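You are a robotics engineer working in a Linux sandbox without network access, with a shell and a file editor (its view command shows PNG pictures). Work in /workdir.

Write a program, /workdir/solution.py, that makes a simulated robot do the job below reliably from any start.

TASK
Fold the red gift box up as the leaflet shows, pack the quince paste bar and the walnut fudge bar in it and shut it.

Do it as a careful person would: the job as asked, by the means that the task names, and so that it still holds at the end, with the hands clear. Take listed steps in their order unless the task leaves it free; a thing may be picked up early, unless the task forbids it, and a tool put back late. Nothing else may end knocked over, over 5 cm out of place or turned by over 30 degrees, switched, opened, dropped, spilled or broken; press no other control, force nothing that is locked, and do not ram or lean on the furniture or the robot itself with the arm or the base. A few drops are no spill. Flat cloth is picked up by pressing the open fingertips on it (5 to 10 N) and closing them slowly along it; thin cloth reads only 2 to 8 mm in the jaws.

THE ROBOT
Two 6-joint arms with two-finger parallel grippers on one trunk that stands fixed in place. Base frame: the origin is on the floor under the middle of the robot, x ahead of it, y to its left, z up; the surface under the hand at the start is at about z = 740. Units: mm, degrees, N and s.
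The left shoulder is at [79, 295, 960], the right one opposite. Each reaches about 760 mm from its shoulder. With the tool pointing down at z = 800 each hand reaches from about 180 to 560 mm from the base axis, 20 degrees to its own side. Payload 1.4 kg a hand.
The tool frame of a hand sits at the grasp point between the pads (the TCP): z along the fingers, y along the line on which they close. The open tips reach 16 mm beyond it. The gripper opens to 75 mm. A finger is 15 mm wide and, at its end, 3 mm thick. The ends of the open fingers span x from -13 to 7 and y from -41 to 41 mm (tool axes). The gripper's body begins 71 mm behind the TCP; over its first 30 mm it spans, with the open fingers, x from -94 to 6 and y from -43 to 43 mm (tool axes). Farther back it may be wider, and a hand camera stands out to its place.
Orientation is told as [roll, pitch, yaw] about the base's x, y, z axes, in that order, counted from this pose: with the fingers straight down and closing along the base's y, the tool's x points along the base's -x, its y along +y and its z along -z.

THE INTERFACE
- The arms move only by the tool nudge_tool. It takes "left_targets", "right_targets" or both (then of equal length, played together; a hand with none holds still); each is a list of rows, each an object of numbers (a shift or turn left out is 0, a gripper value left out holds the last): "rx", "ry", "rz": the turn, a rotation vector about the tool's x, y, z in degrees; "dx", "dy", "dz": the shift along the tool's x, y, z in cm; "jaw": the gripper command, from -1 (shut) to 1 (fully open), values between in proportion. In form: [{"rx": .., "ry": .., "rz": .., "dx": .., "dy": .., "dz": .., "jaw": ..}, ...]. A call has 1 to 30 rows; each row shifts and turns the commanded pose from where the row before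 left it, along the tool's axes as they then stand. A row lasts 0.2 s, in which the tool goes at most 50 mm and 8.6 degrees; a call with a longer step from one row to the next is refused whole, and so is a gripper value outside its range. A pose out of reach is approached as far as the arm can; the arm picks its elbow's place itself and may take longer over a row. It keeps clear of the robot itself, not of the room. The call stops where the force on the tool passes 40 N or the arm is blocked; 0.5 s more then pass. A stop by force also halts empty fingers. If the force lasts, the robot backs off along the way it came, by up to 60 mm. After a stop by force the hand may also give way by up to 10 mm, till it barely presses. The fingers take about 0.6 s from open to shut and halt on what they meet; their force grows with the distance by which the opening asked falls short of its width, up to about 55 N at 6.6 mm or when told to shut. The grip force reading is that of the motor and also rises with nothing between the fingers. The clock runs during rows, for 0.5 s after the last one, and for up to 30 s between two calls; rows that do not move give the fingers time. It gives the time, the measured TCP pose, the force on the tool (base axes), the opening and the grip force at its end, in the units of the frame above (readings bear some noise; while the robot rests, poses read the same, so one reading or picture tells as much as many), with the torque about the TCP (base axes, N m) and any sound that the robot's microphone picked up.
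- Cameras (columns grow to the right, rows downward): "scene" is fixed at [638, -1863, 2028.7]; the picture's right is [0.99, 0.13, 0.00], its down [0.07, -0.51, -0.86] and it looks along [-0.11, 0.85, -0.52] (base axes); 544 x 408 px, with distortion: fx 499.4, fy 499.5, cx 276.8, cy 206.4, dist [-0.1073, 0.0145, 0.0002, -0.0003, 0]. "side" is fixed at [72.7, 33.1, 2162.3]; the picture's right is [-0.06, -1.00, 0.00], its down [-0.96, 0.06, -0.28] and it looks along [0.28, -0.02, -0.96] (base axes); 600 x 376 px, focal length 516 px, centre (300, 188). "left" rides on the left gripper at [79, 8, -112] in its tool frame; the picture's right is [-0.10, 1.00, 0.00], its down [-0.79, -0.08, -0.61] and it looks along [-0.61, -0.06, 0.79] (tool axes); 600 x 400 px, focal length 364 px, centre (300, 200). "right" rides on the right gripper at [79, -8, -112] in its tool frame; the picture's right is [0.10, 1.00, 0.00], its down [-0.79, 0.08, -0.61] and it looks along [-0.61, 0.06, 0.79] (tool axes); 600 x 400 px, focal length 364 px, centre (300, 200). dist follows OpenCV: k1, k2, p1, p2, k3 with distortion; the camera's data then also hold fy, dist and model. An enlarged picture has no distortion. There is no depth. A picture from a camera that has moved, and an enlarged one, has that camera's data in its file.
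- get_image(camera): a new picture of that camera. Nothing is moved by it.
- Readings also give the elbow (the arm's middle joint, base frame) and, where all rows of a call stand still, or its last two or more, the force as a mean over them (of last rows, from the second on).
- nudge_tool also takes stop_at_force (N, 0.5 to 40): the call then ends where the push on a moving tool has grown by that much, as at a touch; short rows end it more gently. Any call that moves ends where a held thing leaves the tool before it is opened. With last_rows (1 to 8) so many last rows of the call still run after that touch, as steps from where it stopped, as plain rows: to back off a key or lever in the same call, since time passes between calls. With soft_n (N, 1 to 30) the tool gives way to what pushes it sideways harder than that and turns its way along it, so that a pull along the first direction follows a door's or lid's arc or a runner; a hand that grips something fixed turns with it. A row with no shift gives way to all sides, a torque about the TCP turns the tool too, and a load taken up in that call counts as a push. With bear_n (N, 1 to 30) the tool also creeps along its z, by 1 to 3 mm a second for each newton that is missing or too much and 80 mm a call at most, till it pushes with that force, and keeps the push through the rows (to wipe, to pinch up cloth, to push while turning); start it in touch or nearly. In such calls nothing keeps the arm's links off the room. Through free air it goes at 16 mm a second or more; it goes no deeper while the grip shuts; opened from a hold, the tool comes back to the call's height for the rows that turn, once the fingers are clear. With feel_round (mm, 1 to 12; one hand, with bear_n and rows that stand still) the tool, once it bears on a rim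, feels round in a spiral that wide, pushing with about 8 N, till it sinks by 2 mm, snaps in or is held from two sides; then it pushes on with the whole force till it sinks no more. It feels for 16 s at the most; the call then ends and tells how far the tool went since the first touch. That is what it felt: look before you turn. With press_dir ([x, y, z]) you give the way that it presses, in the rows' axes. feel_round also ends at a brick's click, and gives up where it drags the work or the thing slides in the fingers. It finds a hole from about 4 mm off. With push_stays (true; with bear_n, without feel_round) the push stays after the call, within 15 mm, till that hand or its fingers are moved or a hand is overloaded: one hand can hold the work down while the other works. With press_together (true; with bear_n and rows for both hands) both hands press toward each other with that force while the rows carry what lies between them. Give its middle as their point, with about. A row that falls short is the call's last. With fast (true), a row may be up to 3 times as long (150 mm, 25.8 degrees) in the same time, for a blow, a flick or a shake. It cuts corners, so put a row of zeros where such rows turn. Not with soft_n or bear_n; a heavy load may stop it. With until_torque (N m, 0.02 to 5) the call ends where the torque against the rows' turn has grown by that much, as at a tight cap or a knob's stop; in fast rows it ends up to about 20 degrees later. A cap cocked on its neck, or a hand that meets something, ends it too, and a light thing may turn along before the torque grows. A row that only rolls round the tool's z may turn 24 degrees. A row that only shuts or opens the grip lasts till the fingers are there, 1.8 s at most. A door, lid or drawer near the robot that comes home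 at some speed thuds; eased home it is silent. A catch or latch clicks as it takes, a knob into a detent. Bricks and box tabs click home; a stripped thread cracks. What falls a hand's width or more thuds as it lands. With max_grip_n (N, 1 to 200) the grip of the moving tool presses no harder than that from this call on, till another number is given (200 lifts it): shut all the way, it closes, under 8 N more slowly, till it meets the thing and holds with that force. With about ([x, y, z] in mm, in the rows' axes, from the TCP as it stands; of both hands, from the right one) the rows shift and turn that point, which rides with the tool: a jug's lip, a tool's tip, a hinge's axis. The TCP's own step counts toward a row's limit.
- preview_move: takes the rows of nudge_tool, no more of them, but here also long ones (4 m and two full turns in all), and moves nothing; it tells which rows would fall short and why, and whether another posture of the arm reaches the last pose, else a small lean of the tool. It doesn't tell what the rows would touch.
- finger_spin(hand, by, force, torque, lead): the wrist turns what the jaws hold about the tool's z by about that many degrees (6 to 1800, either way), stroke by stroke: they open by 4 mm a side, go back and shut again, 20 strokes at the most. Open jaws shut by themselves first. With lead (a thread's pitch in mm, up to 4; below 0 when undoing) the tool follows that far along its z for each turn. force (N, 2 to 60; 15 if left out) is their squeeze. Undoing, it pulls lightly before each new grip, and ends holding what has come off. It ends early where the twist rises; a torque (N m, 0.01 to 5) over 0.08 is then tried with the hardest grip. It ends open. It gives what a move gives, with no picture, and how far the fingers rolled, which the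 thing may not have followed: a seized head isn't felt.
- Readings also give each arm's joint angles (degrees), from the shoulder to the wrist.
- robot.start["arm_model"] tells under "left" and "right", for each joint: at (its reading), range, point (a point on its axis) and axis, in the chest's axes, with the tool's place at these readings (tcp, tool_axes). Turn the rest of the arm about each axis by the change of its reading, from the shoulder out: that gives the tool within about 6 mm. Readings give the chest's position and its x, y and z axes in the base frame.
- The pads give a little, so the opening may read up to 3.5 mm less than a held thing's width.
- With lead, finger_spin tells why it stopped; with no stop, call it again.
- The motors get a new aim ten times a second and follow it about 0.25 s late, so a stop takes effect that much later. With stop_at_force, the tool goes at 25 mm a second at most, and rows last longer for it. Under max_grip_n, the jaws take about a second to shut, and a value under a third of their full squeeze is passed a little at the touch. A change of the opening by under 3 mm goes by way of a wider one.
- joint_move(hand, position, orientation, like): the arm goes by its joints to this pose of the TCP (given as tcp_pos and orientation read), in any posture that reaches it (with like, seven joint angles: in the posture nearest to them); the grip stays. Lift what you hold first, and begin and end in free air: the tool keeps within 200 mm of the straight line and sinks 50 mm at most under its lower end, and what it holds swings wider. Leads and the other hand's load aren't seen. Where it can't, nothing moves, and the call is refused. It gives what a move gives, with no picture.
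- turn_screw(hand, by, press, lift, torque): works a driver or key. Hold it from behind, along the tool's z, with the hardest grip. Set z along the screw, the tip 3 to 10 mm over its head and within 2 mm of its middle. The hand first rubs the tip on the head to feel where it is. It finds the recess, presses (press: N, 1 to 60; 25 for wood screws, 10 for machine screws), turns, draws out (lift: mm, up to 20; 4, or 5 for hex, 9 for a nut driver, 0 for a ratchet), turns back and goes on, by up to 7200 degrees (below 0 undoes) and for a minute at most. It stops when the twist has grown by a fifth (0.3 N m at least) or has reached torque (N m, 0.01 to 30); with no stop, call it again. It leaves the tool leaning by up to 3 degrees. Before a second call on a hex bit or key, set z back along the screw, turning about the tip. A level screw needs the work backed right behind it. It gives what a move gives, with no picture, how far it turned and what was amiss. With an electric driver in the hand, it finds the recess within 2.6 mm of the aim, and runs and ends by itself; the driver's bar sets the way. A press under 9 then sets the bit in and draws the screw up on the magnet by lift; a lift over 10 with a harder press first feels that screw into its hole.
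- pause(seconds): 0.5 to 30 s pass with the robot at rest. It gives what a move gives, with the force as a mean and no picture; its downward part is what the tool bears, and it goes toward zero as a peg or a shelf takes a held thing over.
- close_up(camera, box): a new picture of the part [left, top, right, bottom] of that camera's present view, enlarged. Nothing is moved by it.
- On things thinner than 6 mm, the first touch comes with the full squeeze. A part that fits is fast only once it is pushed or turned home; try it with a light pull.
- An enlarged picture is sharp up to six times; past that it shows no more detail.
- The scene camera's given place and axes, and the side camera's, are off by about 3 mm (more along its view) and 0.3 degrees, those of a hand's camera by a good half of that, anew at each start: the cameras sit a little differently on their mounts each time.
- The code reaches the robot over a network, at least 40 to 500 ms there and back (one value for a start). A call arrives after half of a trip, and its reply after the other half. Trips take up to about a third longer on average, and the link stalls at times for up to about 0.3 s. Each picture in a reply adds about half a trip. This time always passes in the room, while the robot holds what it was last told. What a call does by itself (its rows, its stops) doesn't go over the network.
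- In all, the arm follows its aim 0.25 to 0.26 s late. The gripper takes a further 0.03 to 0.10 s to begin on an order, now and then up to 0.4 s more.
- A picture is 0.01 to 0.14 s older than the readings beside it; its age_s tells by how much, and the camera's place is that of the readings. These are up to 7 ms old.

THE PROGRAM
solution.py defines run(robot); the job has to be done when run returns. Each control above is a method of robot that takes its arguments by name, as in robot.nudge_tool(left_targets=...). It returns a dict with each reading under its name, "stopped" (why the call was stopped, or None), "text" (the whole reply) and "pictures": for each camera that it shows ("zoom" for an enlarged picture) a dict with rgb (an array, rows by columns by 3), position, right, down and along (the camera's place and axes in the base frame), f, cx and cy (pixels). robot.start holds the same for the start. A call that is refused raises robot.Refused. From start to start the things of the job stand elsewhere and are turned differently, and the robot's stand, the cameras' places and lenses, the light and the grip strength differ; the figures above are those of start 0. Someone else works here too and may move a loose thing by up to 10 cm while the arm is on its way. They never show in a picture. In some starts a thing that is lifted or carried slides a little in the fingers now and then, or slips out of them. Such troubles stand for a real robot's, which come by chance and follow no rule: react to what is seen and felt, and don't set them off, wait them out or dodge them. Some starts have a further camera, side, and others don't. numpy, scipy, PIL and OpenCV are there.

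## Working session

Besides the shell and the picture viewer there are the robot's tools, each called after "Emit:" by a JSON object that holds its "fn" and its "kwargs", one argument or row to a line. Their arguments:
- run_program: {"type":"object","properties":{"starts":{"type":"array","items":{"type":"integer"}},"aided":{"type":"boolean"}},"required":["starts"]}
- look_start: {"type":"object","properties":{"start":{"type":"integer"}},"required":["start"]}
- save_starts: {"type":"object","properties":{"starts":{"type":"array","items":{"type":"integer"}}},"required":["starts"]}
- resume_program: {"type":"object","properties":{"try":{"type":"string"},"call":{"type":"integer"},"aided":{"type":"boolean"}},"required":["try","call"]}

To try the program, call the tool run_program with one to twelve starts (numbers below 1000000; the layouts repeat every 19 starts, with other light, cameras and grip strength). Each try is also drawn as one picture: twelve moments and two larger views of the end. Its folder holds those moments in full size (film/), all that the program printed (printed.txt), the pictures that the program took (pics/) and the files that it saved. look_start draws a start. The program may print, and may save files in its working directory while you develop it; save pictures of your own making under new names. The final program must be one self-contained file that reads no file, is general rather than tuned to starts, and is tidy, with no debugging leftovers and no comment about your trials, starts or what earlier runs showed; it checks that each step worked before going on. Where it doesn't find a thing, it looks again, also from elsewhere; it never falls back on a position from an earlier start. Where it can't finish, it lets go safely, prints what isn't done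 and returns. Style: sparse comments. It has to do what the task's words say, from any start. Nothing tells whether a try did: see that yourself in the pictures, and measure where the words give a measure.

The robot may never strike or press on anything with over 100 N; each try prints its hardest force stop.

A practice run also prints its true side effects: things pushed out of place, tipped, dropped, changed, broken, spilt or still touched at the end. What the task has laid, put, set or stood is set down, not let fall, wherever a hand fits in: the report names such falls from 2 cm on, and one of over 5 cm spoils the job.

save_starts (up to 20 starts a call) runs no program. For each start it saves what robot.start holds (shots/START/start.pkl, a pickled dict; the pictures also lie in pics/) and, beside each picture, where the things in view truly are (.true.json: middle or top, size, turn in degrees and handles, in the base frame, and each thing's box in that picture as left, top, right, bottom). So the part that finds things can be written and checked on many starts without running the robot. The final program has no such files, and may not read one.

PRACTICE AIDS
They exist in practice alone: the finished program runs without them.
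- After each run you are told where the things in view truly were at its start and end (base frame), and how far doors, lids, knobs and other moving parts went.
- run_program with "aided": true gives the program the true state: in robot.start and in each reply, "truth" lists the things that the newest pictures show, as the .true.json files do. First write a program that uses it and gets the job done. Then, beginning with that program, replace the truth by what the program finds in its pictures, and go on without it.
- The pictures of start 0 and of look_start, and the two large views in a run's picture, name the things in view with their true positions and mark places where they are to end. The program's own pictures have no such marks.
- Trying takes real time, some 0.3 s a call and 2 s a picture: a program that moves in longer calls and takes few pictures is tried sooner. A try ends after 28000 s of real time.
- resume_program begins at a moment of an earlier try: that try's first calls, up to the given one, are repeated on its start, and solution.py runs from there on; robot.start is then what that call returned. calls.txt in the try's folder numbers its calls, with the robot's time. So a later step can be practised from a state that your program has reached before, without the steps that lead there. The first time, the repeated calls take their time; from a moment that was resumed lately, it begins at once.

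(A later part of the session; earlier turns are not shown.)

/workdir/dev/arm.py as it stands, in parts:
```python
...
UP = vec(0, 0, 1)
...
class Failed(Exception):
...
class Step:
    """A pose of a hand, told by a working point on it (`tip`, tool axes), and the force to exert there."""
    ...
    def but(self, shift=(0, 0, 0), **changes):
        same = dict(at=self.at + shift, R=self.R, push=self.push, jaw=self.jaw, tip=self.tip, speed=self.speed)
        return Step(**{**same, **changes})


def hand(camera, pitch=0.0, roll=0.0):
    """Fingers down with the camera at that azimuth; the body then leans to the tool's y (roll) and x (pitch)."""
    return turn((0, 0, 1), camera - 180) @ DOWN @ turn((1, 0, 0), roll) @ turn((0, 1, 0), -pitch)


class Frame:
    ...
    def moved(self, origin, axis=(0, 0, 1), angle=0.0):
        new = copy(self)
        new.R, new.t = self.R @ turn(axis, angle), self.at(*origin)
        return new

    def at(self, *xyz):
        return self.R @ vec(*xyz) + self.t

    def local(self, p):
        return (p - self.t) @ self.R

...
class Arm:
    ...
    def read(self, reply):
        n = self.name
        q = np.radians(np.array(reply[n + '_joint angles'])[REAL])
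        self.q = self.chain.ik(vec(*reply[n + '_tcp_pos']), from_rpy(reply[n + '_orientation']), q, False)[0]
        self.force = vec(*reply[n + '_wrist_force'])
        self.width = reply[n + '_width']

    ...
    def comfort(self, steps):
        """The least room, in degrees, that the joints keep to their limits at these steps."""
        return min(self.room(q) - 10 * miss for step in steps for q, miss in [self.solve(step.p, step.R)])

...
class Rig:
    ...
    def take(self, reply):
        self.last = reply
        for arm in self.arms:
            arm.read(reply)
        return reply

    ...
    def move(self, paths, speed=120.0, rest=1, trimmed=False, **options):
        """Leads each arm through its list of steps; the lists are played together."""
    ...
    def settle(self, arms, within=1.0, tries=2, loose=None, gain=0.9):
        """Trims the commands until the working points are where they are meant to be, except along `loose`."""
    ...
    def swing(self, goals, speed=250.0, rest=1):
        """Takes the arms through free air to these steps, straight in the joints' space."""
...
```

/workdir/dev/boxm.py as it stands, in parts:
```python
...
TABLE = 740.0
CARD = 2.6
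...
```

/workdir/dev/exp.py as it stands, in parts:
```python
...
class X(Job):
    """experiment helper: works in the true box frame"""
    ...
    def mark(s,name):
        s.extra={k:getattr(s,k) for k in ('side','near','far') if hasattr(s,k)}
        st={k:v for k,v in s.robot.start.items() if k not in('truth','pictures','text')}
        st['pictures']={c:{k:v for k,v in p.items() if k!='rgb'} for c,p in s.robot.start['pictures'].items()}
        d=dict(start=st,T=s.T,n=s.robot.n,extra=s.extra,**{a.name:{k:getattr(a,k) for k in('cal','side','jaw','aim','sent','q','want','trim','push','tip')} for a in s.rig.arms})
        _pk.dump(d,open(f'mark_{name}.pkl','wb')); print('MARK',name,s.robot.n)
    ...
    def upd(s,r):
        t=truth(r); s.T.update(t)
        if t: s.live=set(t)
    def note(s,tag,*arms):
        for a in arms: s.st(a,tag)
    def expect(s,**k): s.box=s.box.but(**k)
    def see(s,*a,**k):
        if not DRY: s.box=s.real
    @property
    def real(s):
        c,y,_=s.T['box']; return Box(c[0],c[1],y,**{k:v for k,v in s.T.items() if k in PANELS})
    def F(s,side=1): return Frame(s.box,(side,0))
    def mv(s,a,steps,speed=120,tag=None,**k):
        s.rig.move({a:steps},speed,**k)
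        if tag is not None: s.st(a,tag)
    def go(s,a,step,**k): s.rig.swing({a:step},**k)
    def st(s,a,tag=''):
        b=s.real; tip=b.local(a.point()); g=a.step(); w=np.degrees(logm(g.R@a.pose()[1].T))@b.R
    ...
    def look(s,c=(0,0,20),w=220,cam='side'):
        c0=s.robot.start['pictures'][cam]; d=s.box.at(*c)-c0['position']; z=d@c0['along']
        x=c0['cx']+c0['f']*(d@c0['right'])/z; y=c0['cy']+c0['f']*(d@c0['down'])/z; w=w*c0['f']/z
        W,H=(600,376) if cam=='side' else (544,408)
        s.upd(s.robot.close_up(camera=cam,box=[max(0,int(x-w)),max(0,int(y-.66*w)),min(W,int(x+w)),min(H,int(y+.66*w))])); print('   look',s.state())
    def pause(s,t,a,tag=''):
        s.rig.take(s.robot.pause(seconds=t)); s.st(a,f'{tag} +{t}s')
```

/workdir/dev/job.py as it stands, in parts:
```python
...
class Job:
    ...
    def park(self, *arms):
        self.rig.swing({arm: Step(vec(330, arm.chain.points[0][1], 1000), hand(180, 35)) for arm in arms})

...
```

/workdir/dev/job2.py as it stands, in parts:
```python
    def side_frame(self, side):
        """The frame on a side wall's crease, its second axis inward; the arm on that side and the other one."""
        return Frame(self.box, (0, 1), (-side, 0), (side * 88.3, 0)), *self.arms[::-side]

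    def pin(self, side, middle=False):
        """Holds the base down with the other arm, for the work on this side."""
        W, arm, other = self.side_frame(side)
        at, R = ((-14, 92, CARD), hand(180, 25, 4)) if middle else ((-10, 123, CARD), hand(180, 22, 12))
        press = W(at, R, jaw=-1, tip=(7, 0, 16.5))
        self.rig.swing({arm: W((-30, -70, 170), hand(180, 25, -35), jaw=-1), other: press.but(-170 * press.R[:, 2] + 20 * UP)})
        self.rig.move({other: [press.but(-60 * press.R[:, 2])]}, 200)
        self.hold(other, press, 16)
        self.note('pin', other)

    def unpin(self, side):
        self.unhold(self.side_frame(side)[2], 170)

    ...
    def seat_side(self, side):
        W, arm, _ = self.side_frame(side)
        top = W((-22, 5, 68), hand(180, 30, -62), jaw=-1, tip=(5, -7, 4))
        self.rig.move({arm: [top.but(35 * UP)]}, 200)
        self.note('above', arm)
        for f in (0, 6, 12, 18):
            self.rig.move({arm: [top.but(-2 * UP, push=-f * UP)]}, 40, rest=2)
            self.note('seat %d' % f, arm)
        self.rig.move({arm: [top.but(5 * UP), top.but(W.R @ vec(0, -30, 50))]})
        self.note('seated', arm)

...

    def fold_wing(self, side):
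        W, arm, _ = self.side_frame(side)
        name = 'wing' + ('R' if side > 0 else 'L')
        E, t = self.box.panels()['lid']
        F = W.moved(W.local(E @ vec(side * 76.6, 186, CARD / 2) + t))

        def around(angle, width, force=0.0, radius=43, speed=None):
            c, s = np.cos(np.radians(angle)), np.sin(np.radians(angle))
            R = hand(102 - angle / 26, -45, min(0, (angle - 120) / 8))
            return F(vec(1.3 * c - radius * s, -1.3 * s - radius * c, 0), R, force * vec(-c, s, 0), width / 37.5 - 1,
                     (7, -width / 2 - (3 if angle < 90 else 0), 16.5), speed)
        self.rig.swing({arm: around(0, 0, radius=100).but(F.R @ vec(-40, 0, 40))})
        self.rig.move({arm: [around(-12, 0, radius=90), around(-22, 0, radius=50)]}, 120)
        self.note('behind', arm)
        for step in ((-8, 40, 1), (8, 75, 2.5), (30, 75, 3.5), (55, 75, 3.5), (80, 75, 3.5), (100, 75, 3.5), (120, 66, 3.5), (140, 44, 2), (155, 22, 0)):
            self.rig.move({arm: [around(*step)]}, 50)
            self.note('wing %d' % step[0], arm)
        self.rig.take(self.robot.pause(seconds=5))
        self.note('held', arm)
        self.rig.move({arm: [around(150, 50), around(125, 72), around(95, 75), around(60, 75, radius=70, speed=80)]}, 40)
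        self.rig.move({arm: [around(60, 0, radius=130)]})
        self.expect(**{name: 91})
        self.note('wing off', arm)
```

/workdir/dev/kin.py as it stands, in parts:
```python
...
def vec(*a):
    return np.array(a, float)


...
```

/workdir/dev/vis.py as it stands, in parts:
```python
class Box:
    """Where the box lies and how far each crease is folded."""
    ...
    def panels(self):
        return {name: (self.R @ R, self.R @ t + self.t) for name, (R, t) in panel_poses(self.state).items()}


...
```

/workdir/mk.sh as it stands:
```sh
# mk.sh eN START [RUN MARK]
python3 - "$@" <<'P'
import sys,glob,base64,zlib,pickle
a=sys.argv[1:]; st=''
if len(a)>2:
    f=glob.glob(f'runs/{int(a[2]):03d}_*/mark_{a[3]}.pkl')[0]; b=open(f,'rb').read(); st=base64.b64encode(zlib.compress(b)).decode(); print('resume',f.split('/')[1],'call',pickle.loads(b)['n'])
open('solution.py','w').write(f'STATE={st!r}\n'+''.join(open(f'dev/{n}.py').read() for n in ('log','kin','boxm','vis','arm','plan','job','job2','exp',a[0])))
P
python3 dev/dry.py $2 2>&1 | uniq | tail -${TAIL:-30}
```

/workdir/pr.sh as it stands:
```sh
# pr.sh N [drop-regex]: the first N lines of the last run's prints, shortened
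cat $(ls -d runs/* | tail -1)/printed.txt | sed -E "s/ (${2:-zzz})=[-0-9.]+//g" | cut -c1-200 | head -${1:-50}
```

View /workdir/pics/g.png

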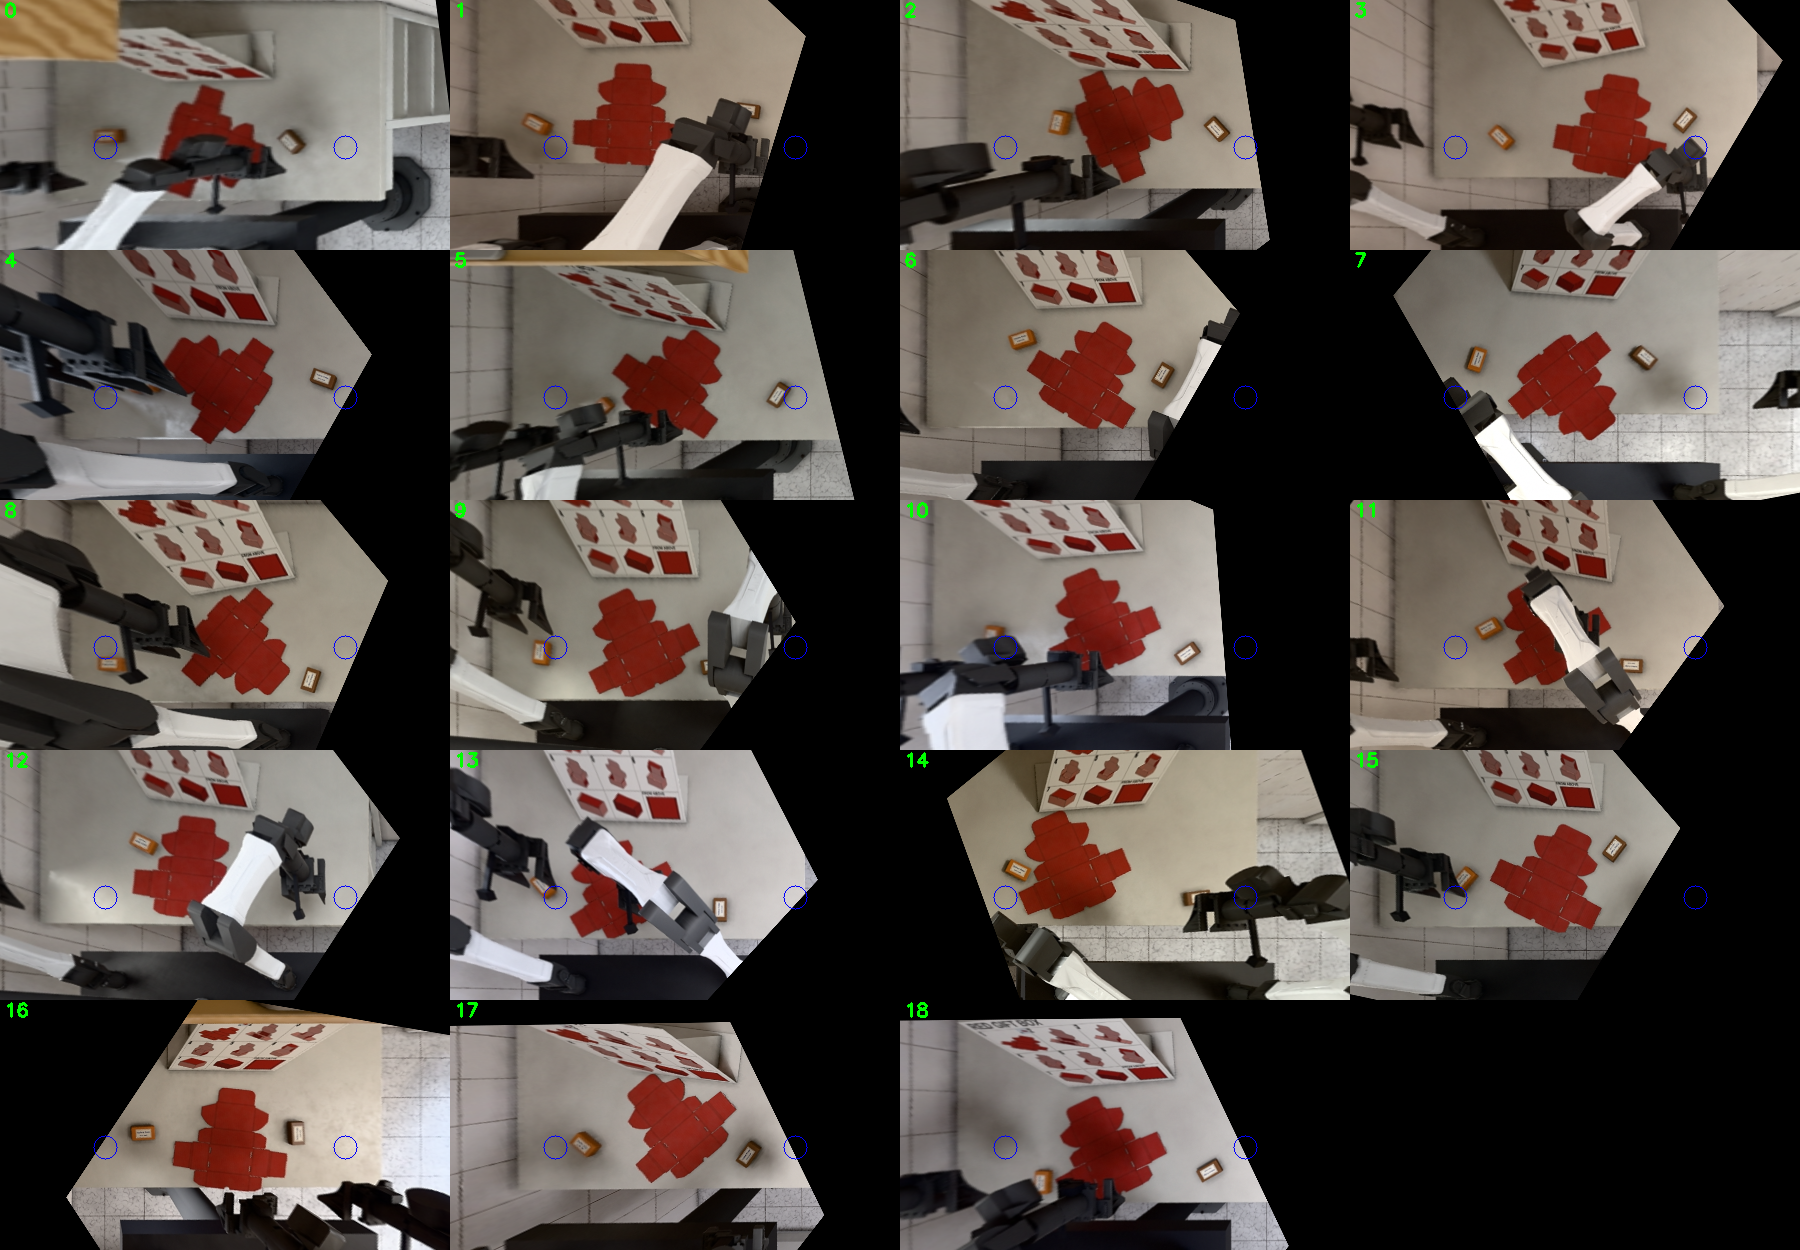

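```bash
cd /workdir; python3 - <<'E'
s=open('dev/job2.py').read()
s=s.replace('''    def pin(self, side, middle=False):''','''    def pin(self, side):''').replace('''        at, R = ((-14, 92, CARD), hand(180, 25, 4)) if middle else ((-10, 123, CARD), hand(180, 22, 12))
        press = W(at, R, jaw=-1, tip=(7, 0, 16.5))
''','''        press = W((-10, 123, CARD), hand(180, 22, 12), jaw=-1, tip=(7, 0, 16.5))
''')
s=s.replace('''        for f in (0, 6, 12, 18):
            self.rig.move({arm: [top.but(-2 * UP, push=-f * UP)]}, 40, rest=2)
            self.note('seat %d' % f, arm)
''','''        self.rig.move({arm: [top.but(8 * UP), top.but(-2 * UP, speed=35), top.but(-4 * UP, push=-17 * UP)]}, rest=3)
        self.note('seat', arm)
''').replace("        self.rig.move({arm: [top.but(35 * UP)]}, 200)\n        self.note('above', arm)\n","        self.rig.move({arm: [top.but(35 * UP)]}, 200)\n")
s=s[:s.index("    def fold_wing")]
open('dev/job2.py','w').write(s)
open('dev/job3.py','w').write('''
    def bar_grip(self, arm, bar):
        options = [Step(bar.at(0, 0, 10), hand(bar['yaw'] + flip + off, pitch), jaw=1, tip=(0, 0, 16.5))
                   for off in (0, 15, -15) for pitch in (15, 25, 35) for flip in (0, 180)]
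        for step in options:
            if arm.comfort([step, step.but(70 * UP)]) > 12:
                return step
        raise Failed('a bar is out of reach')

    def pick(self, arm, name):
        bar = self.see_bar(name)
        grip = self.bar_grip(arm, bar)
        self.rig.swing({arm: grip.but(90 * UP)})
        self.rig.move({arm: [grip.but(22 * UP)]})
        self.rig.settle([arm], 2, 1)
        self.note('over bar', arm)
        self.rig.move({arm: [grip]}, 50, trimmed=True)
        self.rig.move({arm: [grip.but(jaw=-1)]}, rest=5, trimmed=True, max_grip_n=25)
        self.note('gripped', arm)
        self.rig.move({arm: [grip.but(40 * UP, jaw=-1)]}, 80)
        return np.degrees(np.arccos(-grip.R[2, 2]))

    def pack(self, side, name, level):
        W, arm, _ = self.side_frame(side)
        pitch = self.pick(arm, name)
        put = W((1, 88.3, CARD + 10 + 19 * level), hand(270, pitch), tip=(0, 0, 16.5))
        high = TABLE + 115 - put.at[2]
        self.rig.move({arm: [arm.step().but(65 * UP)]})
        self.rig.swing({arm: put.but(high * UP + W.R @ vec(-20, -130, 0))}, 150)
        self.rig.move({arm: [put.but(high * UP), put.but((high - 25) * UP)]})
        self.rig.settle([arm], 2, 1)
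        self.note('over box', arm)
        self.rig.move({arm: [put.but(12 * UP), put.but(speed=30)]}, 70, rest=2, trimmed=True)
        self.note('down', arm)
        self.rig.move({arm: [put.but(jaw=59 / 37.5 - 1)]}, rest=2, trimmed=True, max_grip_n=200)
        self.note('open', arm)
        self.rig.move({arm: [put.but(15 * UP, speed=40), put.but(high * UP), put.but(high * UP + W.R @ vec(-40, -130, 40))]}, trimmed=True)
        self.note('packed', arm)

    def on_tuck(self, side, slope, lean, width=0, push=(0, 0, 0), back=0):
        """The pinch on the tuck, whose crease lies `slope` degrees ahead of upright; the hand leans to the front."""
        W = self.side_frame(side)[0]
        a, b = np.radians([slope, lean])
        step = W((57 - 105 * np.sin(a) - 17 * np.sin(b), 63, 66 + 105 * np.cos(a) + 17 * np.cos(b)), hand(270, 40, lean),
                 push, width / 37.5 - 1, (7, 0, 16.5))
        return step.but(-back * step.R[:, 2])

    def hold_lid(self, side):
        arm = self.side_frame(side)[1]
        slope = self.box['back'] + self.box['lid'] - 90
        self.rig.swing({arm: self.on_tuck(side, slope, 0, 55, back=95)})
        self.rig.move({arm: [self.on_tuck(side, slope, 0, 55)]})
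        self.note('around tuck', arm)
        self.rig.move({arm: [self.on_tuck(side, slope, 0)]}, rest=3)
        self.note('tuck gripped', arm)
        self.rig.move({arm: [self.on_tuck(side, -7, 0, 0, (0, 0, -9))]}, 40)
        self.expect(back=87, lid=-4)
        self.note('lid held', arm)

    def release_lid(self, side, slope, lean):
        arm = self.side_frame(side)[1]
        self.rig.move({arm: [self.on_tuck(side, slope, lean)]}, 60)
        self.rig.move({arm: [self.on_tuck(side, slope, lean, 25)]}, rest=2)
        self.rig.move({arm: [self.on_tuck(side, slope, lean, 25, back=95)]})
        self.note('lid free', arm)

    def fold_wing(self, side):
        W, arm, other = self.side_frame(side)
        name = 'wing' + ('R' if side > 0 else 'L')
        E, t = self.box.panels()['lid']
        F = W.moved(W.local(E @ vec(side * 76.6, 184, CARD / 2) + t))
        held = other.step()

        def around(angle, width, force=0.0, radius=45, speed=None):
            c, s = np.cos(np.radians(angle)), np.sin(np.radians(angle))
            R = hand(102 - angle / 26, -45, min(0, (angle - 120) / 8))
            return F(vec(1.3 * c - radius * s, -1.3 * s - radius * c, 0), R, force * vec(-c, s, 0), width / 37.5 - 1,
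                     (7, -width / 2 - (3 if angle < 90 else 0), 16.5), speed)
        self.rig.swing({arm: around(0, 0, radius=100).but(F.R @ vec(-40, 0, 40))})
        self.rig.move({arm: [around(-12, 0, radius=90), around(-22, 0, radius=50)]}, 120)
        self.note('behind', arm)
        for step in ((-8, 40, 1), (8, 75, 2.5), (30, 75, 3.5), (55, 75, 3.5), (80, 75, 3.5), (100, 75, 3.5), (120, 66, 3.5), (140, 44, 2), (155, 22, 0)):
            self.rig.move({arm: [around(*step)], other: [held.but(push=held.push - 0.7 * around(*step).push)]}, 50)
            self.note('wing %d' % step[0], arm)
        self.rig.take(self.robot.pause(seconds=5))
        self.note('held', arm, other)
        self.rig.move({arm: [around(150, 50), around(125, 72), around(95, 75), around(60, 75, radius=70, speed=80)]}, 40)
        self.rig.move({arm: [around(60, 0, radius=130)]})
        self.expect(**{name: 91})
        self.note('wing off', arm)

    def bend_tuck(self, side):
        arm = self.side_frame(side)[1]
        for slope, lean in ((-12, 25), (-16, 50), (-19, 70), (-20, 88)):
            self.rig.move({arm: [self.on_tuck(side, slope, lean, 0, (1.5, 0, -6))]}, 100)
            self.note('tuck %d' % lean, arm)
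        self.rig.take(self.robot.pause(seconds=4))
        self.release_lid(side, -2, 58)
        self.expect(tuck=60)

    def shut(self, side):
        W, arm, _ = self.side_frame(side)

        def astride(slope, tuck, lean, radius=30, force=0.0, width=None, speed=None):
            a, b, c = (vec(np.cos(x), 0, np.sin(x)) for x in np.radians([slope, slope + tuck, lean]))
            crease = vec(54, 88.3, 66) + 105.1 * vec(-a[2], 0, a[0])
            front = crease + radius * vec(-b[2], 0, b[0]) + CARD / 2 * b
            gap = ((crease - front) @ a + CARD / 2) / (a @ c) + max(0, 100 - slope - tuck) / 4
            width = width or gap
            return W(front + gap * c, hand(270, 30, lean), (0, 0, -force), width / 37.5 - 1, (7, -width / 2, 16.5), speed)
        start = astride(0, 60, 0, 36)
        self.rig.swing({arm: start.but(W.R @ vec(-20, -40, 50))})
        self.rig.move({arm: [start.but(25 * UP)]})
        self.note('above', arm)
        for step in ((0, 60, 0, 36), (2, 80, 0, 34, 2), (6, 100, 0, 32, 3), (15, 112, 0, 30, 3), (30, 116, 5, 30, 3), (45, 116, 10, 30, 3),
                     (56, 116, 15, 30, 3), (64, 114, 15, 30, 3)):
            self.rig.move({arm: [astride(*step)]}, 40)
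            self.note('astride %d %d' % step[:2], arm)
        for step in ((65, 114, 15, 30, 3, 75), (75, 114, 20, 24, 4, 75), (85, 114, 20, 20, 4, 75), (92, 114, 20, 17, 6, 75)):
            self.rig.move({arm: [astride(*step)]}, 40)
            self.note('close %d' % step[0], arm)
        self.rig.take(self.robot.pause(seconds=8))
        self.note('held', arm)
        last = arm.step()
        self.rig.move({arm: [last.but(10 * UP, push=(0, 0, 0), speed=15), last.but(70 * UP, push=(0, 0, 0))]})
        self.note('off', arm)
''')
s=open('dev/exp.py').read()
s=s.replace("    @property\n    def real","    def see_bar(s,name):\n        c,y=s.T[name]; return Box(c[0],c[1],y)\n    @property\n    def real")
open('dev/exp.py','w').write(s)
E
sed -i "s/'job2',/'job2','job3',/" mk.sh
cat > dev/e26.py <<'E'
def go(robot):
    x=X(robot)
    x.seat_side(1); x.unpin(1); x.park(*x.arms); x.look(w=500); x.mark('tray'); x.see()
    x.pack(1,'walnut',0); x.park(x.R); x.see(); x.pack(-1,'quince',1); x.look(w=120); print(x.T['quince'],x.T['walnut']); x.mark('packed')
    x.look((0,70,150),w=60); x.see()
    x.hold_lid(1); x.fold_wing(-1); x.release_lid(1,-7,0); x.look((0,70,150),w=70); x.see()
    x.hold_lid(-1); x.fold_wing(1); x.park(x.R); x.mark('wings')
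E
HIT=1 sh mk.sh e26 17 63 rollR
```

```text
resume 063_start17 call 155
call 158 touch r/outerR/fing@1 r/topR/fing@2
call 159 touch l/base/fing@0 l/front/fing@0 l/fearL/body@0 l/bearL/fing@0 l/outerL/fing@0 l/topL/fing@0 l/innerL/fing@0 l/topL/body@1
call 171 touch r/front/fing@3
call 189 touch r/tuck/fing@1
call 201 touch l/lid/fing@1 l/tuck/fing@1 l/wingL/fing@1
call 203 touch l/wingL/fing@0
call 204 touch l/wingL/fing@0
call 205 touch r/tuck/fing@0
call 206 touch r/tuck/fing@0
Traceback (most recent call last):
  File "/workdir/dev/dry.py", line 51, in <module>
    ns["DRY"]=True; f=Fake(); os.chdir('/tmp'); ns['run'](f); print('sim time',f.t)
                                                ~~~~~~~~~^^^
  File "<string>", line 1119, in run
  File "<string>", line 1199, in go
  File "<string>", line 1028, in hold_lid
  File "<string>", line 589, in swing
  File "<string>", line 467, in check
Failed: the left hand cannot reach [ 500.   81. 1000.] miss 0 q [ 17.  57.  13.  98.  51. -72.] low 292
```

```bash
cd /workdir; sed -i 's/self.on_tuck(side, slope, 0, 55, back=95)/self.on_tuck(side, slope, 14, 70, back=75)/; s/self.on_tuck(side, slope, 0, 55)/self.on_tuck(side, slope, 8, 70)/; s/self.on_tuck(side, slope, 0)\]/self.on_tuck(side, slope, 8)]/; s/self.on_tuck(side, -7, 0, 0, (0, 0, -9))/self.on_tuck(side, -7, 6, 0, (0, 0, -9))/; s/25, back=95/25, back=75/; s/put = W((1, 88.3/put = W((2, 88.3/' dev/job3.py; sed -i 's/release_lid(1,-7,0)/release_lid(1,-7,8)/' dev/e26.py; HIT=1 sh mk.sh e26 17 63 rollR
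```

```text
resume 063_start17 call 155
call 158 touch r/outerR/fing@1 r/topR/fing@2
call 159 touch l/base/fing@0 l/front/fing@0 l/fearL/body@0 l/bearL/fing@0 l/outerL/fing@0 l/topL/fing@0 l/innerL/fing@0 l/topL/body@1
call 171 touch r/front/fing@3
call 189 touch r/tuck/fing@1
call 201 touch l/lid/fing@1 l/tuck/fing@1 l/wingL/fing@1
call 203 touch l/wingL/fing@0
call 204 touch l/wingL/fing@0
call 205 touch r/tuck/fing@0
call 206 touch r/tuck/fing@1
call 211 touch l/tuck/fing@2
call 223 touch r/lid/fing@1 r/tuck/fing@1 r/wingR/fing@1
call 225 touch r/wingR/fing@0
call 226 touch r/wingR/fing@0
sim time 152.40000000000015
```

Emit:
{"fn": "resume_program", "kwargs": {
  "try": "063_start17",
  "call": 155,
  "aided": true
}}

```text
start 17: the program ran to its end; ended at 568 s after 76 calls; force stops 0; side effects: gift box flap is still touched; picture: runs/065_start17/film.png
truly, at the start (base frame, mm): red gift box middle [458.0, -45.0, 741.0], turned -49.0 degrees; quince paste bar middle [435.0, 341.0, 749.0], turned -130.0 degrees; red gift box inside top [461.0, -43.0, 743.0], turned -49.0 degrees; walnut fudge bar middle [392.0, -300.0, 749.0], turned -36.0 degrees; red gift box left inner wall middle [333.0, 101.0, 741.0], turned to 0.0 degrees (shut 90.0, open 0.0); red gift box left wall top middle [356.0, 74.0, 741.0], turned to 0.0 degrees (shut 90.0, open 0.0); red gift box left front ear middle [322.0, -18.0, 741.0], turned to -0.0 degrees (shut 90.0, open 0.0); red gift box left outer wall middle [379.0, 47.0, 741.0], turned to -0.0 degrees (shut 90.0, open 0.0); red gift box left back ear middle [452.0, 93.0, 741.0], turned to 0.0 degrees (shut 90.0, open 0.0); red gift box front wall middle [392.0, -101.0, 741.0], turned to 0.0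 degrees (shut 90.0, open 0.0); red gift box left lid wing middle [522.0, 143.0, 741.0], turned to 0.0 degrees (shut 90.0, open 0.0); red gift box back wall middle [524.0, 11.0, 741.0], turned to -0.0 degrees (shut 90.0, open 0.0); red gift box right front ear middle [464.0, -183.0, 741.0], turned to -0.0 degrees (shut 90.0, open 0.0); red gift box lid middle [588.0, 66.0, 741.0], turned to -0.0 degrees (shut 90.0, open 0.0); red gift box right outer wall middle [536.0, -137.0, 741.0], turned to -0.0 degrees (shut 90.0, open 0.0)
truly, at the end (base frame, mm): red gift box middle [434.0, -6.0, 741.0], turned -93.0 degrees; quince paste bar middle [435.0, -4.0, 771.0], turned 88.0 degrees; red gift box inside top [438.0, -6.0, 743.0], turned -93.0 degrees; walnut fudge bar middle [435.0, 0.0, 752.0], turned 85.0 degrees; red gift box tuck flap middle [502.0, -10.0, 939.0], turned to 10.8 degrees (shut 90.0, open 0.0); red gift box lid middle [500.0, -10.0, 858.0], turned to 1.0 degrees (shut 90.0, open 0.0); red gift box left lid wing middle [480.0, 69.0, 860.0], turned to 88.9 degrees (shut 90.0, open 0.0); red gift box right lid wing middle [472.0, -85.0, 861.0], turned to 90.6 degrees (shut 90.0, open 0.0); red gift box left wall top middle [439.0, 79.0, 807.0], turned to 79.1 degrees (shut 90.0, open 0.0); red gift box back wall middle [492.0, -9.0, 774.0], turned to 83.8 degrees (shut 90.0, open 0.0); red gift box left back ear middle [472.0, 77.0, 775.0], turned to 89.4 degrees (shut 90.0, open 0.0); red gift box left inner wall middle [439.0, 75.0, 776.0], turned to 100.2 degrees (shut 90.0, open 0.0); red gift box left outer wall middle [439.0, 82.0, 774.0], turned to 89.6 degrees (shut 90.0, open 0.0); red gift box right wall top middle [430.0, -91.0, 807.0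], turned to 82.4 degrees (shut 90.0, open 0.0); red gift box left front ear middle [406.0, 81.0, 775.0], turned to 89.4 degrees (shut 90.0, open 0.0); red gift box right back ear middle [463.0, -93.0, 775.0], turned to 89.4 degrees (shut 90.0, open 0.0)
truly, parts that move: red gift box left inner wall turns from 90 (shut) to 0 (open) degrees: 0 at the start, 0 to 100.2 on the way, 100.2 at the end; red gift box left wall top turns from 90 (shut) to 0 (open) degrees: 0 at the start, 0 to 79.1 on the way, 79.1 at the end; red gift box left front ear turns from 90 (shut) to 0 (open) degrees: -0 at the start, -0 to 89.4 on the way, 89.4 at the end; red gift box left outer wall turns from 90 (shut) to 0 (open) degrees: -0 at the start, -0 to 89.6 on the way, 89.6 at the end; red gift box left back ear turns from 90 (shut) to 0 (open) degrees: 0 at the start, 0 to 89.4 on the way, 89.4 at the end; red gift box front wall turns from 90 (shut) to 0 (open) degrees: 0 at the start, 0 to 84.7 on the way, 84.7 at the end; red gift box left lid wing turns from 90 (shut) to 0 (open) degrees: 0 at the start, 0 to 151.7 on the way, 88.9 at the end; red gift box back wall turns from 90 (shut) to 0 (open) degrees: -0 at the start, -0 to 83.9 on the way, 83.8 at the end
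741 -93 0
wing -8 r 219 tip (120 69 134) err (1 2 -3) rot (0 0 0) F (1 -6 0) w39.9 g0 | topL=79 bearL=89 wingL=89 back=84 fearR=89 lid=1.4 outerR=90 tuck=11 topR=82 innerR=97 wingR=4 bearR=89 box 434,-6,741 -93 0
wing 8 r 220 tip (122 57 132) err (0 1 -1) rot (0 0 0) F (1 -4 0) w75.0 g0 | topL=79 bearL=89 wingL=89 back=84 fearR=89 lid=1.4 outerR=90 tuck=10 topR=82 innerR=97 wingR=14 bearR=89 box 434,-6,741 -93 0
wing 30 r 221 tip (113 40 127) err (3 2 4) rot (0 -1 0) F (3 5 0) w75.0 g0 | topL=79 bearL=89 wingL=89 back=84 fearR=89 lid=1.4 outerR=90 tuck=10 topR=82 innerR=97 wingR=37 bearR=89 box 434,-6,741 -93 0
wing 55 r 222 tip (97 22 125) err (6 5 5) rot (1 -1 -1) F (1 5 -1) w75.0 g0 | topL=79 bearL=89 wingL=89 back=84 fearR=89 lid=1.4 outerR=90 tuck=10 topR=82 innerR=97 wingR=66 bearR=89 box 434,-6,741 -93 0
wing 80 r 223 tip (80 17 126) err (6 2 4) rot (0 -1 0) F (0 4 -2) w75.0 g0 | topL=79 front=85 wingL=89 back=84 fearR=89 lid=1.4 outerR=90 tuck=10 topR=82 innerR=97 wingR=88 bearR=89 box 434,-6,741 -93 0
wing 100 r 224 tip (66 16 127) err (4 3 4) rot (0 -1 0) F (3 -3 0) w75.1 g0 | topL=79 front=85 wingL=89 back=84 fearR=89 lid=1.4 outerR=90 tuck=10 topR=82 innerR=97 wingR=103 bearR=89 box 434,-6,741 -93 0
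wing 120 r 225 tip (52 25 136) err (3 -1 -5) rot (0 -1 0) F (2 -5 1) w66.2 g1 | topL=79 front=85 wingL=89 back=84 fearR=89 lid=1.4 outerR=90 tuck=10 topR=82 innerR=97 wingR=121 bearR=89 box 434,-6,741 -93 0
wing 140 r 226 tip (42 35 129) err (1 -1 2) rot (1 0 1) F (1 5 0) w43.8 g0 | topL=79 front=85 wingL=89 back=84 fearR=89 lid=1.4 outerR=90 tuck=10 topR=82 innerR=97 wingR=138 bearR=89 box 434,-6,741 -93 0
wing 155 r 227 tip (38 46 127) err (-1 -3 4) rot (0 0 1) F (1 5 -1) w21.9 g0 | topL=79 front=85 wingL=89 back=84 fearR=89 lid=1.4 outerR=90 tuck=10 topR=82 innerR=97 wingR=154 bearR=89 box 434,-6,741 -93 0
held r 228 tip (38 46 127) err (-1 -3 4) rot (0 0 1) F (0 4 -1) w21.9 g1 | topL=79 front=85 wingL=89 back=84 fearR=89 lid=1.4 outerR=90 tuck=10 topR=82 innerR=97 wingR=154 bearR=89 box 434,-6,741 -93 0
held l 228 tip (-26 68 184) err (1 -2 4) rot (0 0 -1) F (0 -1 10) w2.1 g49 | topL=79 front=85 wingL=89 back=84 fearR=89 lid=1.4 outerR=90 tuck=10 topR=82 innerR=97 wingR=154 bearR=89 box 434,-6,741 -93 0
wing off r 230 tip (142 -51 127) err (1 3 4) rot (0 0 0) F (0 4 -1) w0.1 g35 | topL=79 bearL=89 wingL=89 back=84 fearR=89 lid=1.1 outerR=90 tuck=11 topR=82 innerR=97 wingR=91 bearR=89 box 434,-6,741 -93 0
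MARK wings 231
real time 282.9 calls 231
```

```bash
cd /workdir; sh pr.sh 70 'innerL|topL|fearL|outerL|fearR|bearR|bearL|outerR|innerR'
```

```text
seat r 157 tip (82 -27 59) err (1 5 5) rot (-1 -1 -1) F (3 -3 15) w0.0 g38 | front=85 back=83 lid=-6 topR=82 box 429,-4,741 -91 0 heard: click, click
seated r 158 tip (112 -28 116) err (1 6 2) rot (1 0 0) F (-2 0 -1) w0.0 g38 | front=85 back=83 lid=-6 topR=82 box 429,-4,741 -91 0
   look wingL=1.2 topR=82 box 428,-4,741 -91 0
MARK tray 161
over bar r 164 tip (297 -39 30) err (-1 8 2) rot (2 0 -1) F (-1 4 -2) w75.0 g0 | front=85 wingL=1.2 back=83 lid=-6 topR=82 box 428,-4,741 -91 0
gripped r 166 tip (296 -35 9) err (0 3 1) rot (0 0 -1) F (0 0 4) w51.5 g23 | front=85 wingL=1.2 back=83 lid=-6 topR=82 box 428,-4,741 -91 0
over box r 171 tip (0 3 88) err (0 -1 2) rot (0 0 0) F (0 -1 -2) w51.5 g24 | front=85 back=83 lid=-6 topR=82 box 428,-4,741 -91 0
down r 172 tip (-4 4 16) err (4 -2 -3) rot (0 0 0) F (1 -1 0) w51.5 g23 | front=85 back=83 topR=82 box 428,-4,741 -91 0
open r 173 tip (-3 3 13) err (3 -1 -1) rot (0 0 0) F (1 0 1) w59.2 g0 | front=85 back=83 topR=82 box 428,-4,741 -91 0
packed r 174 tip (132 -41 159) err (-2 3 -4) rot (0 0 0) F (-1 1 0) w59.2 g0 | front=85 back=83 lid=-6 tuck=-1.0 topR=82 box 428,-4,741 -91 0
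over bar l 178 tip (-344 -8 29) err (-1 9 3) rot (2 0 1) F (1 0 -2) w75.0 g0 | front=85 wingL=1.2 topR=82 box 428,-4,741 -91 0
gripped l 180 tip (-346 0 10) err (1 1 0) rot (0 0 1) F (0 -1 2) w51.8 g23 | front=85 wingL=1.2 topR=82 box 428,-4,741 -91 0
over box l 185 tip (0 2 93) err (0 0 -4) rot (0 0 0) F (-2 -3 0) w51.8 g23 | front=85 wingL=1.2 back=83 lid=-6 topR=82 box 428,-4,741 -91 0
down l 186 tip (0 2 33) err (0 0 -1) rot (0 0 0) F (-1 -1 1) w51.8 g23 | front=85 back=83 lid=-6 topR=82 box 428,-4,741 -91 0
open l 187 tip (0 2 33) err (0 0 -1) rot (0 0 0) F (-3 -3 1) w59.1 g0 | front=85 back=83 lid=-6 topR=82 box 428,-4,741 -91 0
packed l 188 tip (-132 -41 158) err (2 3 -3) rot (1 0 1) F (2 4 0) w59.1 g0 | front=85 wingL=1.2 back=83 lid=-6 tuck=-1.0 topR=82 box 428,-4,741 -91 0
   look front=85 wingL=1.2 back=83 lid=-6 tuck=-1.0 topR=82 box 428,-4,741 -91 0
([430.0, -1.0, 771.0], 90.0) ([429.0, 3.0, 752.0], 87.0)
MARK packed 189
   look front=85 wingL=1.2 back=83 lid=-6 tuck=-1.0 topR=82 box 428,-4,741 -91 0
around tuck r 192 tip (24 79 185) err (1 -1 0) rot (0 0 0) F (3 -5 -1) w70.3 g0 | wingL=1.2 back=83 lid=-6 tuck=-1.0 topR=82 box 428,-4,741 -91 0
tuck gripped r 193 tip (23 74 187) err (3 -1 -2) rot (0 -1 0) F (2 -3 1) w2.3 g50 | wingL=1.2 back=83 lid=-0.9 tuck=15 topR=82 box 433,-4,741 -91 0
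lid held r 194 tip (22 72 186) err (3 -9 1) rot (-2 0 0) F (0 2 7) w2.4 g49 | wingL=1.2 back=83 tuck=14 topR=82 box 433,-4,741 -91 0
behind l 196 tip (-120 78 121) err (-2 2 10) rot (1 0 0) F (0 6 -1) w0.1 g36 | wingL=1.2 back=83 lid=1.5 tuck=12 topR=82 box 433,-4,741 -91 0
wing -8 l 197 tip (-122 67 134) err (1 1 -3) rot (0 0 0) F (0 -7 1) w39.4 g0 | wingL=3 back=83 lid=1.6 tuck=12 topR=82 box 433,-4,741 -91 0
wing 8 l 198 tip (-123 55 132) err (2 0 -1) rot (0 0 0) F (-1 -6 0) w74.9 g0 | wingL=14 back=83 lid=2.0 tuck=12 topR=82 box 433,-4,741 -91 0
wing 30 l 199 tip (-115 38 123) err (-1 1 8) rot (1 0 0) F (-3 6 -1) w75.0 g0 | wingL=35 back=83 lid=2.4 tuck=11 topR=82 box 433,-4,741 -91 0
wing 55 l 200 tip (-99 20 123) err (-5 4 7) rot (1 1 0) F (-2 7 -1) w75.0 g0 | wingL=64 back=83 lid=2.6 tuck=11 topR=82 box 433,-4,741 -91 0
wing 80 l 201 tip (-81 15 125) err (-5 1 6) rot (1 1 0) F (-1 5 -2) w75.0 g0 | front=85 wingL=86 back=83 lid=2.8 tuck=11 topR=82 box 433,-4,741 -91 0
wing 100 l 202 tip (-66 14 124) err (-4 2 6) rot (1 0 0) F (-2 4 0) w75.0 g0 | front=85 wingL=102 back=83 lid=3 tuck=10 topR=82 box 433,-4,741 -91 0
wing 120 l 203 tip (-52 20 134) err (-3 1 -4) rot (1 0 -1) F (-2 -7 1) w66.4 g0 | front=85 wingL=118 back=83 lid=3 tuck=10 topR=82 box 433,-4,741 -91 0
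wing 140 l 204 tip (-45 31 128) err (2 -1 3) rot (1 0 -1) F (-1 5 0) w43.7 g0 | front=85 wingL=135 back=83 lid=3 tuck=10 topR=82 box 433,-4,741 -91 0
wing 155 l 205 tip (-41 43 127) err (4 -2 4) rot (0 0 -1) F (0 6 1) w22.1 g0 | front=85 wingL=152 back=84 lid=4 tuck=9 topR=82 box 433,-4,741 -91 0
held l 206 tip (-41 43 127) err (4 -2 4) rot (0 0 -1) F (-1 5 0) w22.1 g0 | front=85 wingL=152 back=84 lid=4 tuck=9 topR=82 box 433,-4,741 -91 0
held r 206 tip (23 65 187) err (3 -2 0) rot (0 0 0) F (2 1 7) w2.4 g50 | front=85 wingL=152 back=84 lid=4 tuck=9 topR=82 box 433,-4,741 -91 0
wing off l 208 tip (-143 -53 126) err (0 2 5) rot (0 0 0) F (-1 4 -1) w0.2 g36 | front=85 wingL=89 back=84 lid=4 tuck=9 topR=82 box 433,-4,741 -91 0
lid free r 211 tip (70 55 242) err (-1 2 2) rot (1 1 0) F (-1 0 -1) w25.1 g0 | front=85 wingL=89 back=84 lid=-1.5 tuck=3 topR=82 box 432,-6,741 -93 0
   look front=85 wingL=89 back=84 lid=-1.5 tuck=3 topR=82 box 432,-6,741 -93 0
around tuck l 214 tip (-27 69 185) err (1 0 2) rot (0 0 -1) F (-2 -6 -1) w70.0 g0 | front=85 wingL=89 back=84 lid=-1.5 tuck=3 topR=82 box 432,-6,741 -93 0
tuck gripped l 215 tip (-26 66 186) err (1 0 1) rot (0 0 -1) F (-3 -6 0) w2.1 g50 | front=85 wingL=89 back=84 lid=2.1 tuck=12 topR=82 box 435,-6,741 -93 0
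lid held l 216 tip (-27 69 183) err (2 -3 4) rot (0 -1 -1) F (-2 -5 8) w2.1 g50 | front=85 wingL=89 back=84 lid=1.5 tuck=10 topR=82 box 434,-6,741 -93 0
behind r 218 tip (120 83 126) err (3 1 4) rot (0 0 0) F (0 4 0) w0.0 g37 | wingL=89 back=84 lid=1.4 tuck=11 topR=82 box 434,-6,741 -93 0
wing -8 r 219 tip (120 69 134) err (1 2 -3) rot (0 0 0) F (1 -6 0) w39.9 g0 | wingL=89 back=84 lid=1.4 tuck=11 topR=82 wingR=4 box 434,-6,741 -93 0
wing 8 r 220 tip (122 57 132) err (0 1 -1) rot (0 0 0) F (1 -4 0) w75.0 g0 | wingL=89 back=84 lid=1.4 tuck=10 topR=82 wingR=14 box 434,-6,741 -93 0
wing 30 r 221 tip (113 40 127) err (3 2 4) rot (0 -1 0) F (3 5 0) w75.0 g0 | wingL=89 back=84 lid=1.4 tuck=10 topR=82 wingR=37 box 434,-6,741 -93 0
wing 55 r 222 tip (97 22 125) err (6 5 5) rot (1 -1 -1) F (1 5 -1) w75.0 g0 | wingL=89 back=84 lid=1.4 tuck=10 topR=82 wingR=66 box 434,-6,741 -93 0
wing 80 r 223 tip (80 17 126) err (6 2 4) rot (0 -1 0) F (0 4 -2) w75.0 g0 | front=85 wingL=89 back=84 lid=1.4 tuck=10 topR=82 wingR=88 box 434,-6,741 -93 0
wing 100 r 224 tip (66 16 127) err (4 3 4) rot (0 -1 0) F (3 -3 0) w75.1 g0 | front=85 wingL=89 back=84 lid=1.4 tuck=10 topR=82 wingR=103 box 434,-6,741 -93 0
wing 120 r 225 tip (52 25 136) err (3 -1 -5) rot (0 -1 0) F (2 -5 1) w66.2 g1 | front=85 wingL=89 back=84 lid=1.4 tuck=10 topR=82 wingR=121 box 434,-6,741 -93 0
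wing 140 r 226 tip (42 35 129) err (1 -1 2) rot (1 0 1) F (1 5 0) w43.8 g0 | front=85 wingL=89 back=84 lid=1.4 tuck=10 topR=82 wingR=138 box 434,-6,741 -93 0
wing 155 r 227 tip (38 46 127) err (-1 -3 4) rot (0 0 1) F (1 5 -1) w21.9 g0 | front=85 wingL=89 back=84 lid=1.4 tuck=10 topR=82 wingR=154 box 434,-6,741 -93 0
held r 228 tip (38 46 127) err (-1 -3 4) rot (0 0 1) F (0 4 -1) w21.9 g1 | front=85 wingL=89 back=84 lid=1.4 tuck=10 topR=82 wingR=154 box 434,-6,741 -93 0
held l 228 tip (-26 68 184) err (1 -2 4) rot (0 0 -1) F (0 -1 10) w2.1 g49 | front=85 wingL=89 back=84 lid=1.4 tuck=10 topR=82 wingR=154 box 434,-6,741 -93 0
wing off r 230 tip (142 -51 127) err (1 3 4) rot (0 0 0) F (0 4 -1) w0.1 g35 | wingL=89 back=84 lid=1.1 tuck=11 topR=82 wingR=91 box 434,-6,741 -93 0
MARK wings 231
real time 282.9 calls 231
```

```bash
cd /workdir; cat > dev/e27.py <<'E'
def go(robot):
    x=X(robot); x.box=x.box.but(x=x.box['x']-1)
    x.bend_tuck(-1); x.look((0,30,120),w=70); x.mark('tuck'); x.see()
    x.shut(-1); x.park(x.L); x.look(w=130); x.mark('shut')
E
HIT=1 sh mk.sh e27 17 65 wings
```

```text
resume 065_start17 call 231
call 237 touch l/wingL/fing@0
Traceback (most recent call last):
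  File "/workdir/dev/dry.py", line 51, in <module>
    ns["DRY"]=True; f=Fake(); os.chdir('/tmp'); ns['run'](f); print('sim time',f.t)
                                                ~~~~~~~~~^^^
  File "<string>", line 1119, in run
  File "<string>", line 1196, in go
  File "<string>", line 1090, in shut
  File "<string>", line 556, in move
  File "<string>", line 467, in check
Failed: the left hand cannot reach [498.  -9. 955.] miss 0 q [ 30.  60.  13.  93.  63. -62.] low 279
```

```bash
cd /workdir; sed -i 's/hand(270, 30, lean), (0, 0, -force)/hand(270, 40, lean), (0, 0, -force)/; s/crease = vec(54, 88.3, 66)/crease = vec(55, 80, 66)/; s/start = astride(0, 60, 0, 36)/start = astride(0, 60, 5, 36)/; s/((0, 60, 0, 36), (2, 80, 0, 34, 2), (6, 100, 0, 32, 3), (15, 112, 0, 30, 3)/((0, 60, 5, 36), (2, 80, 3, 34, 2), (6, 100, 0, 32, 3), (15, 112, 0, 30, 3)/' dev/job3.py; HIT=1 sh mk.sh e27 17 65 wings
```

```text
resume 065_start17 call 231
call 237 touch l/wingL/fing@0
call 243 touch l/tuck/fing@3
sim time 50.70000000000005
```

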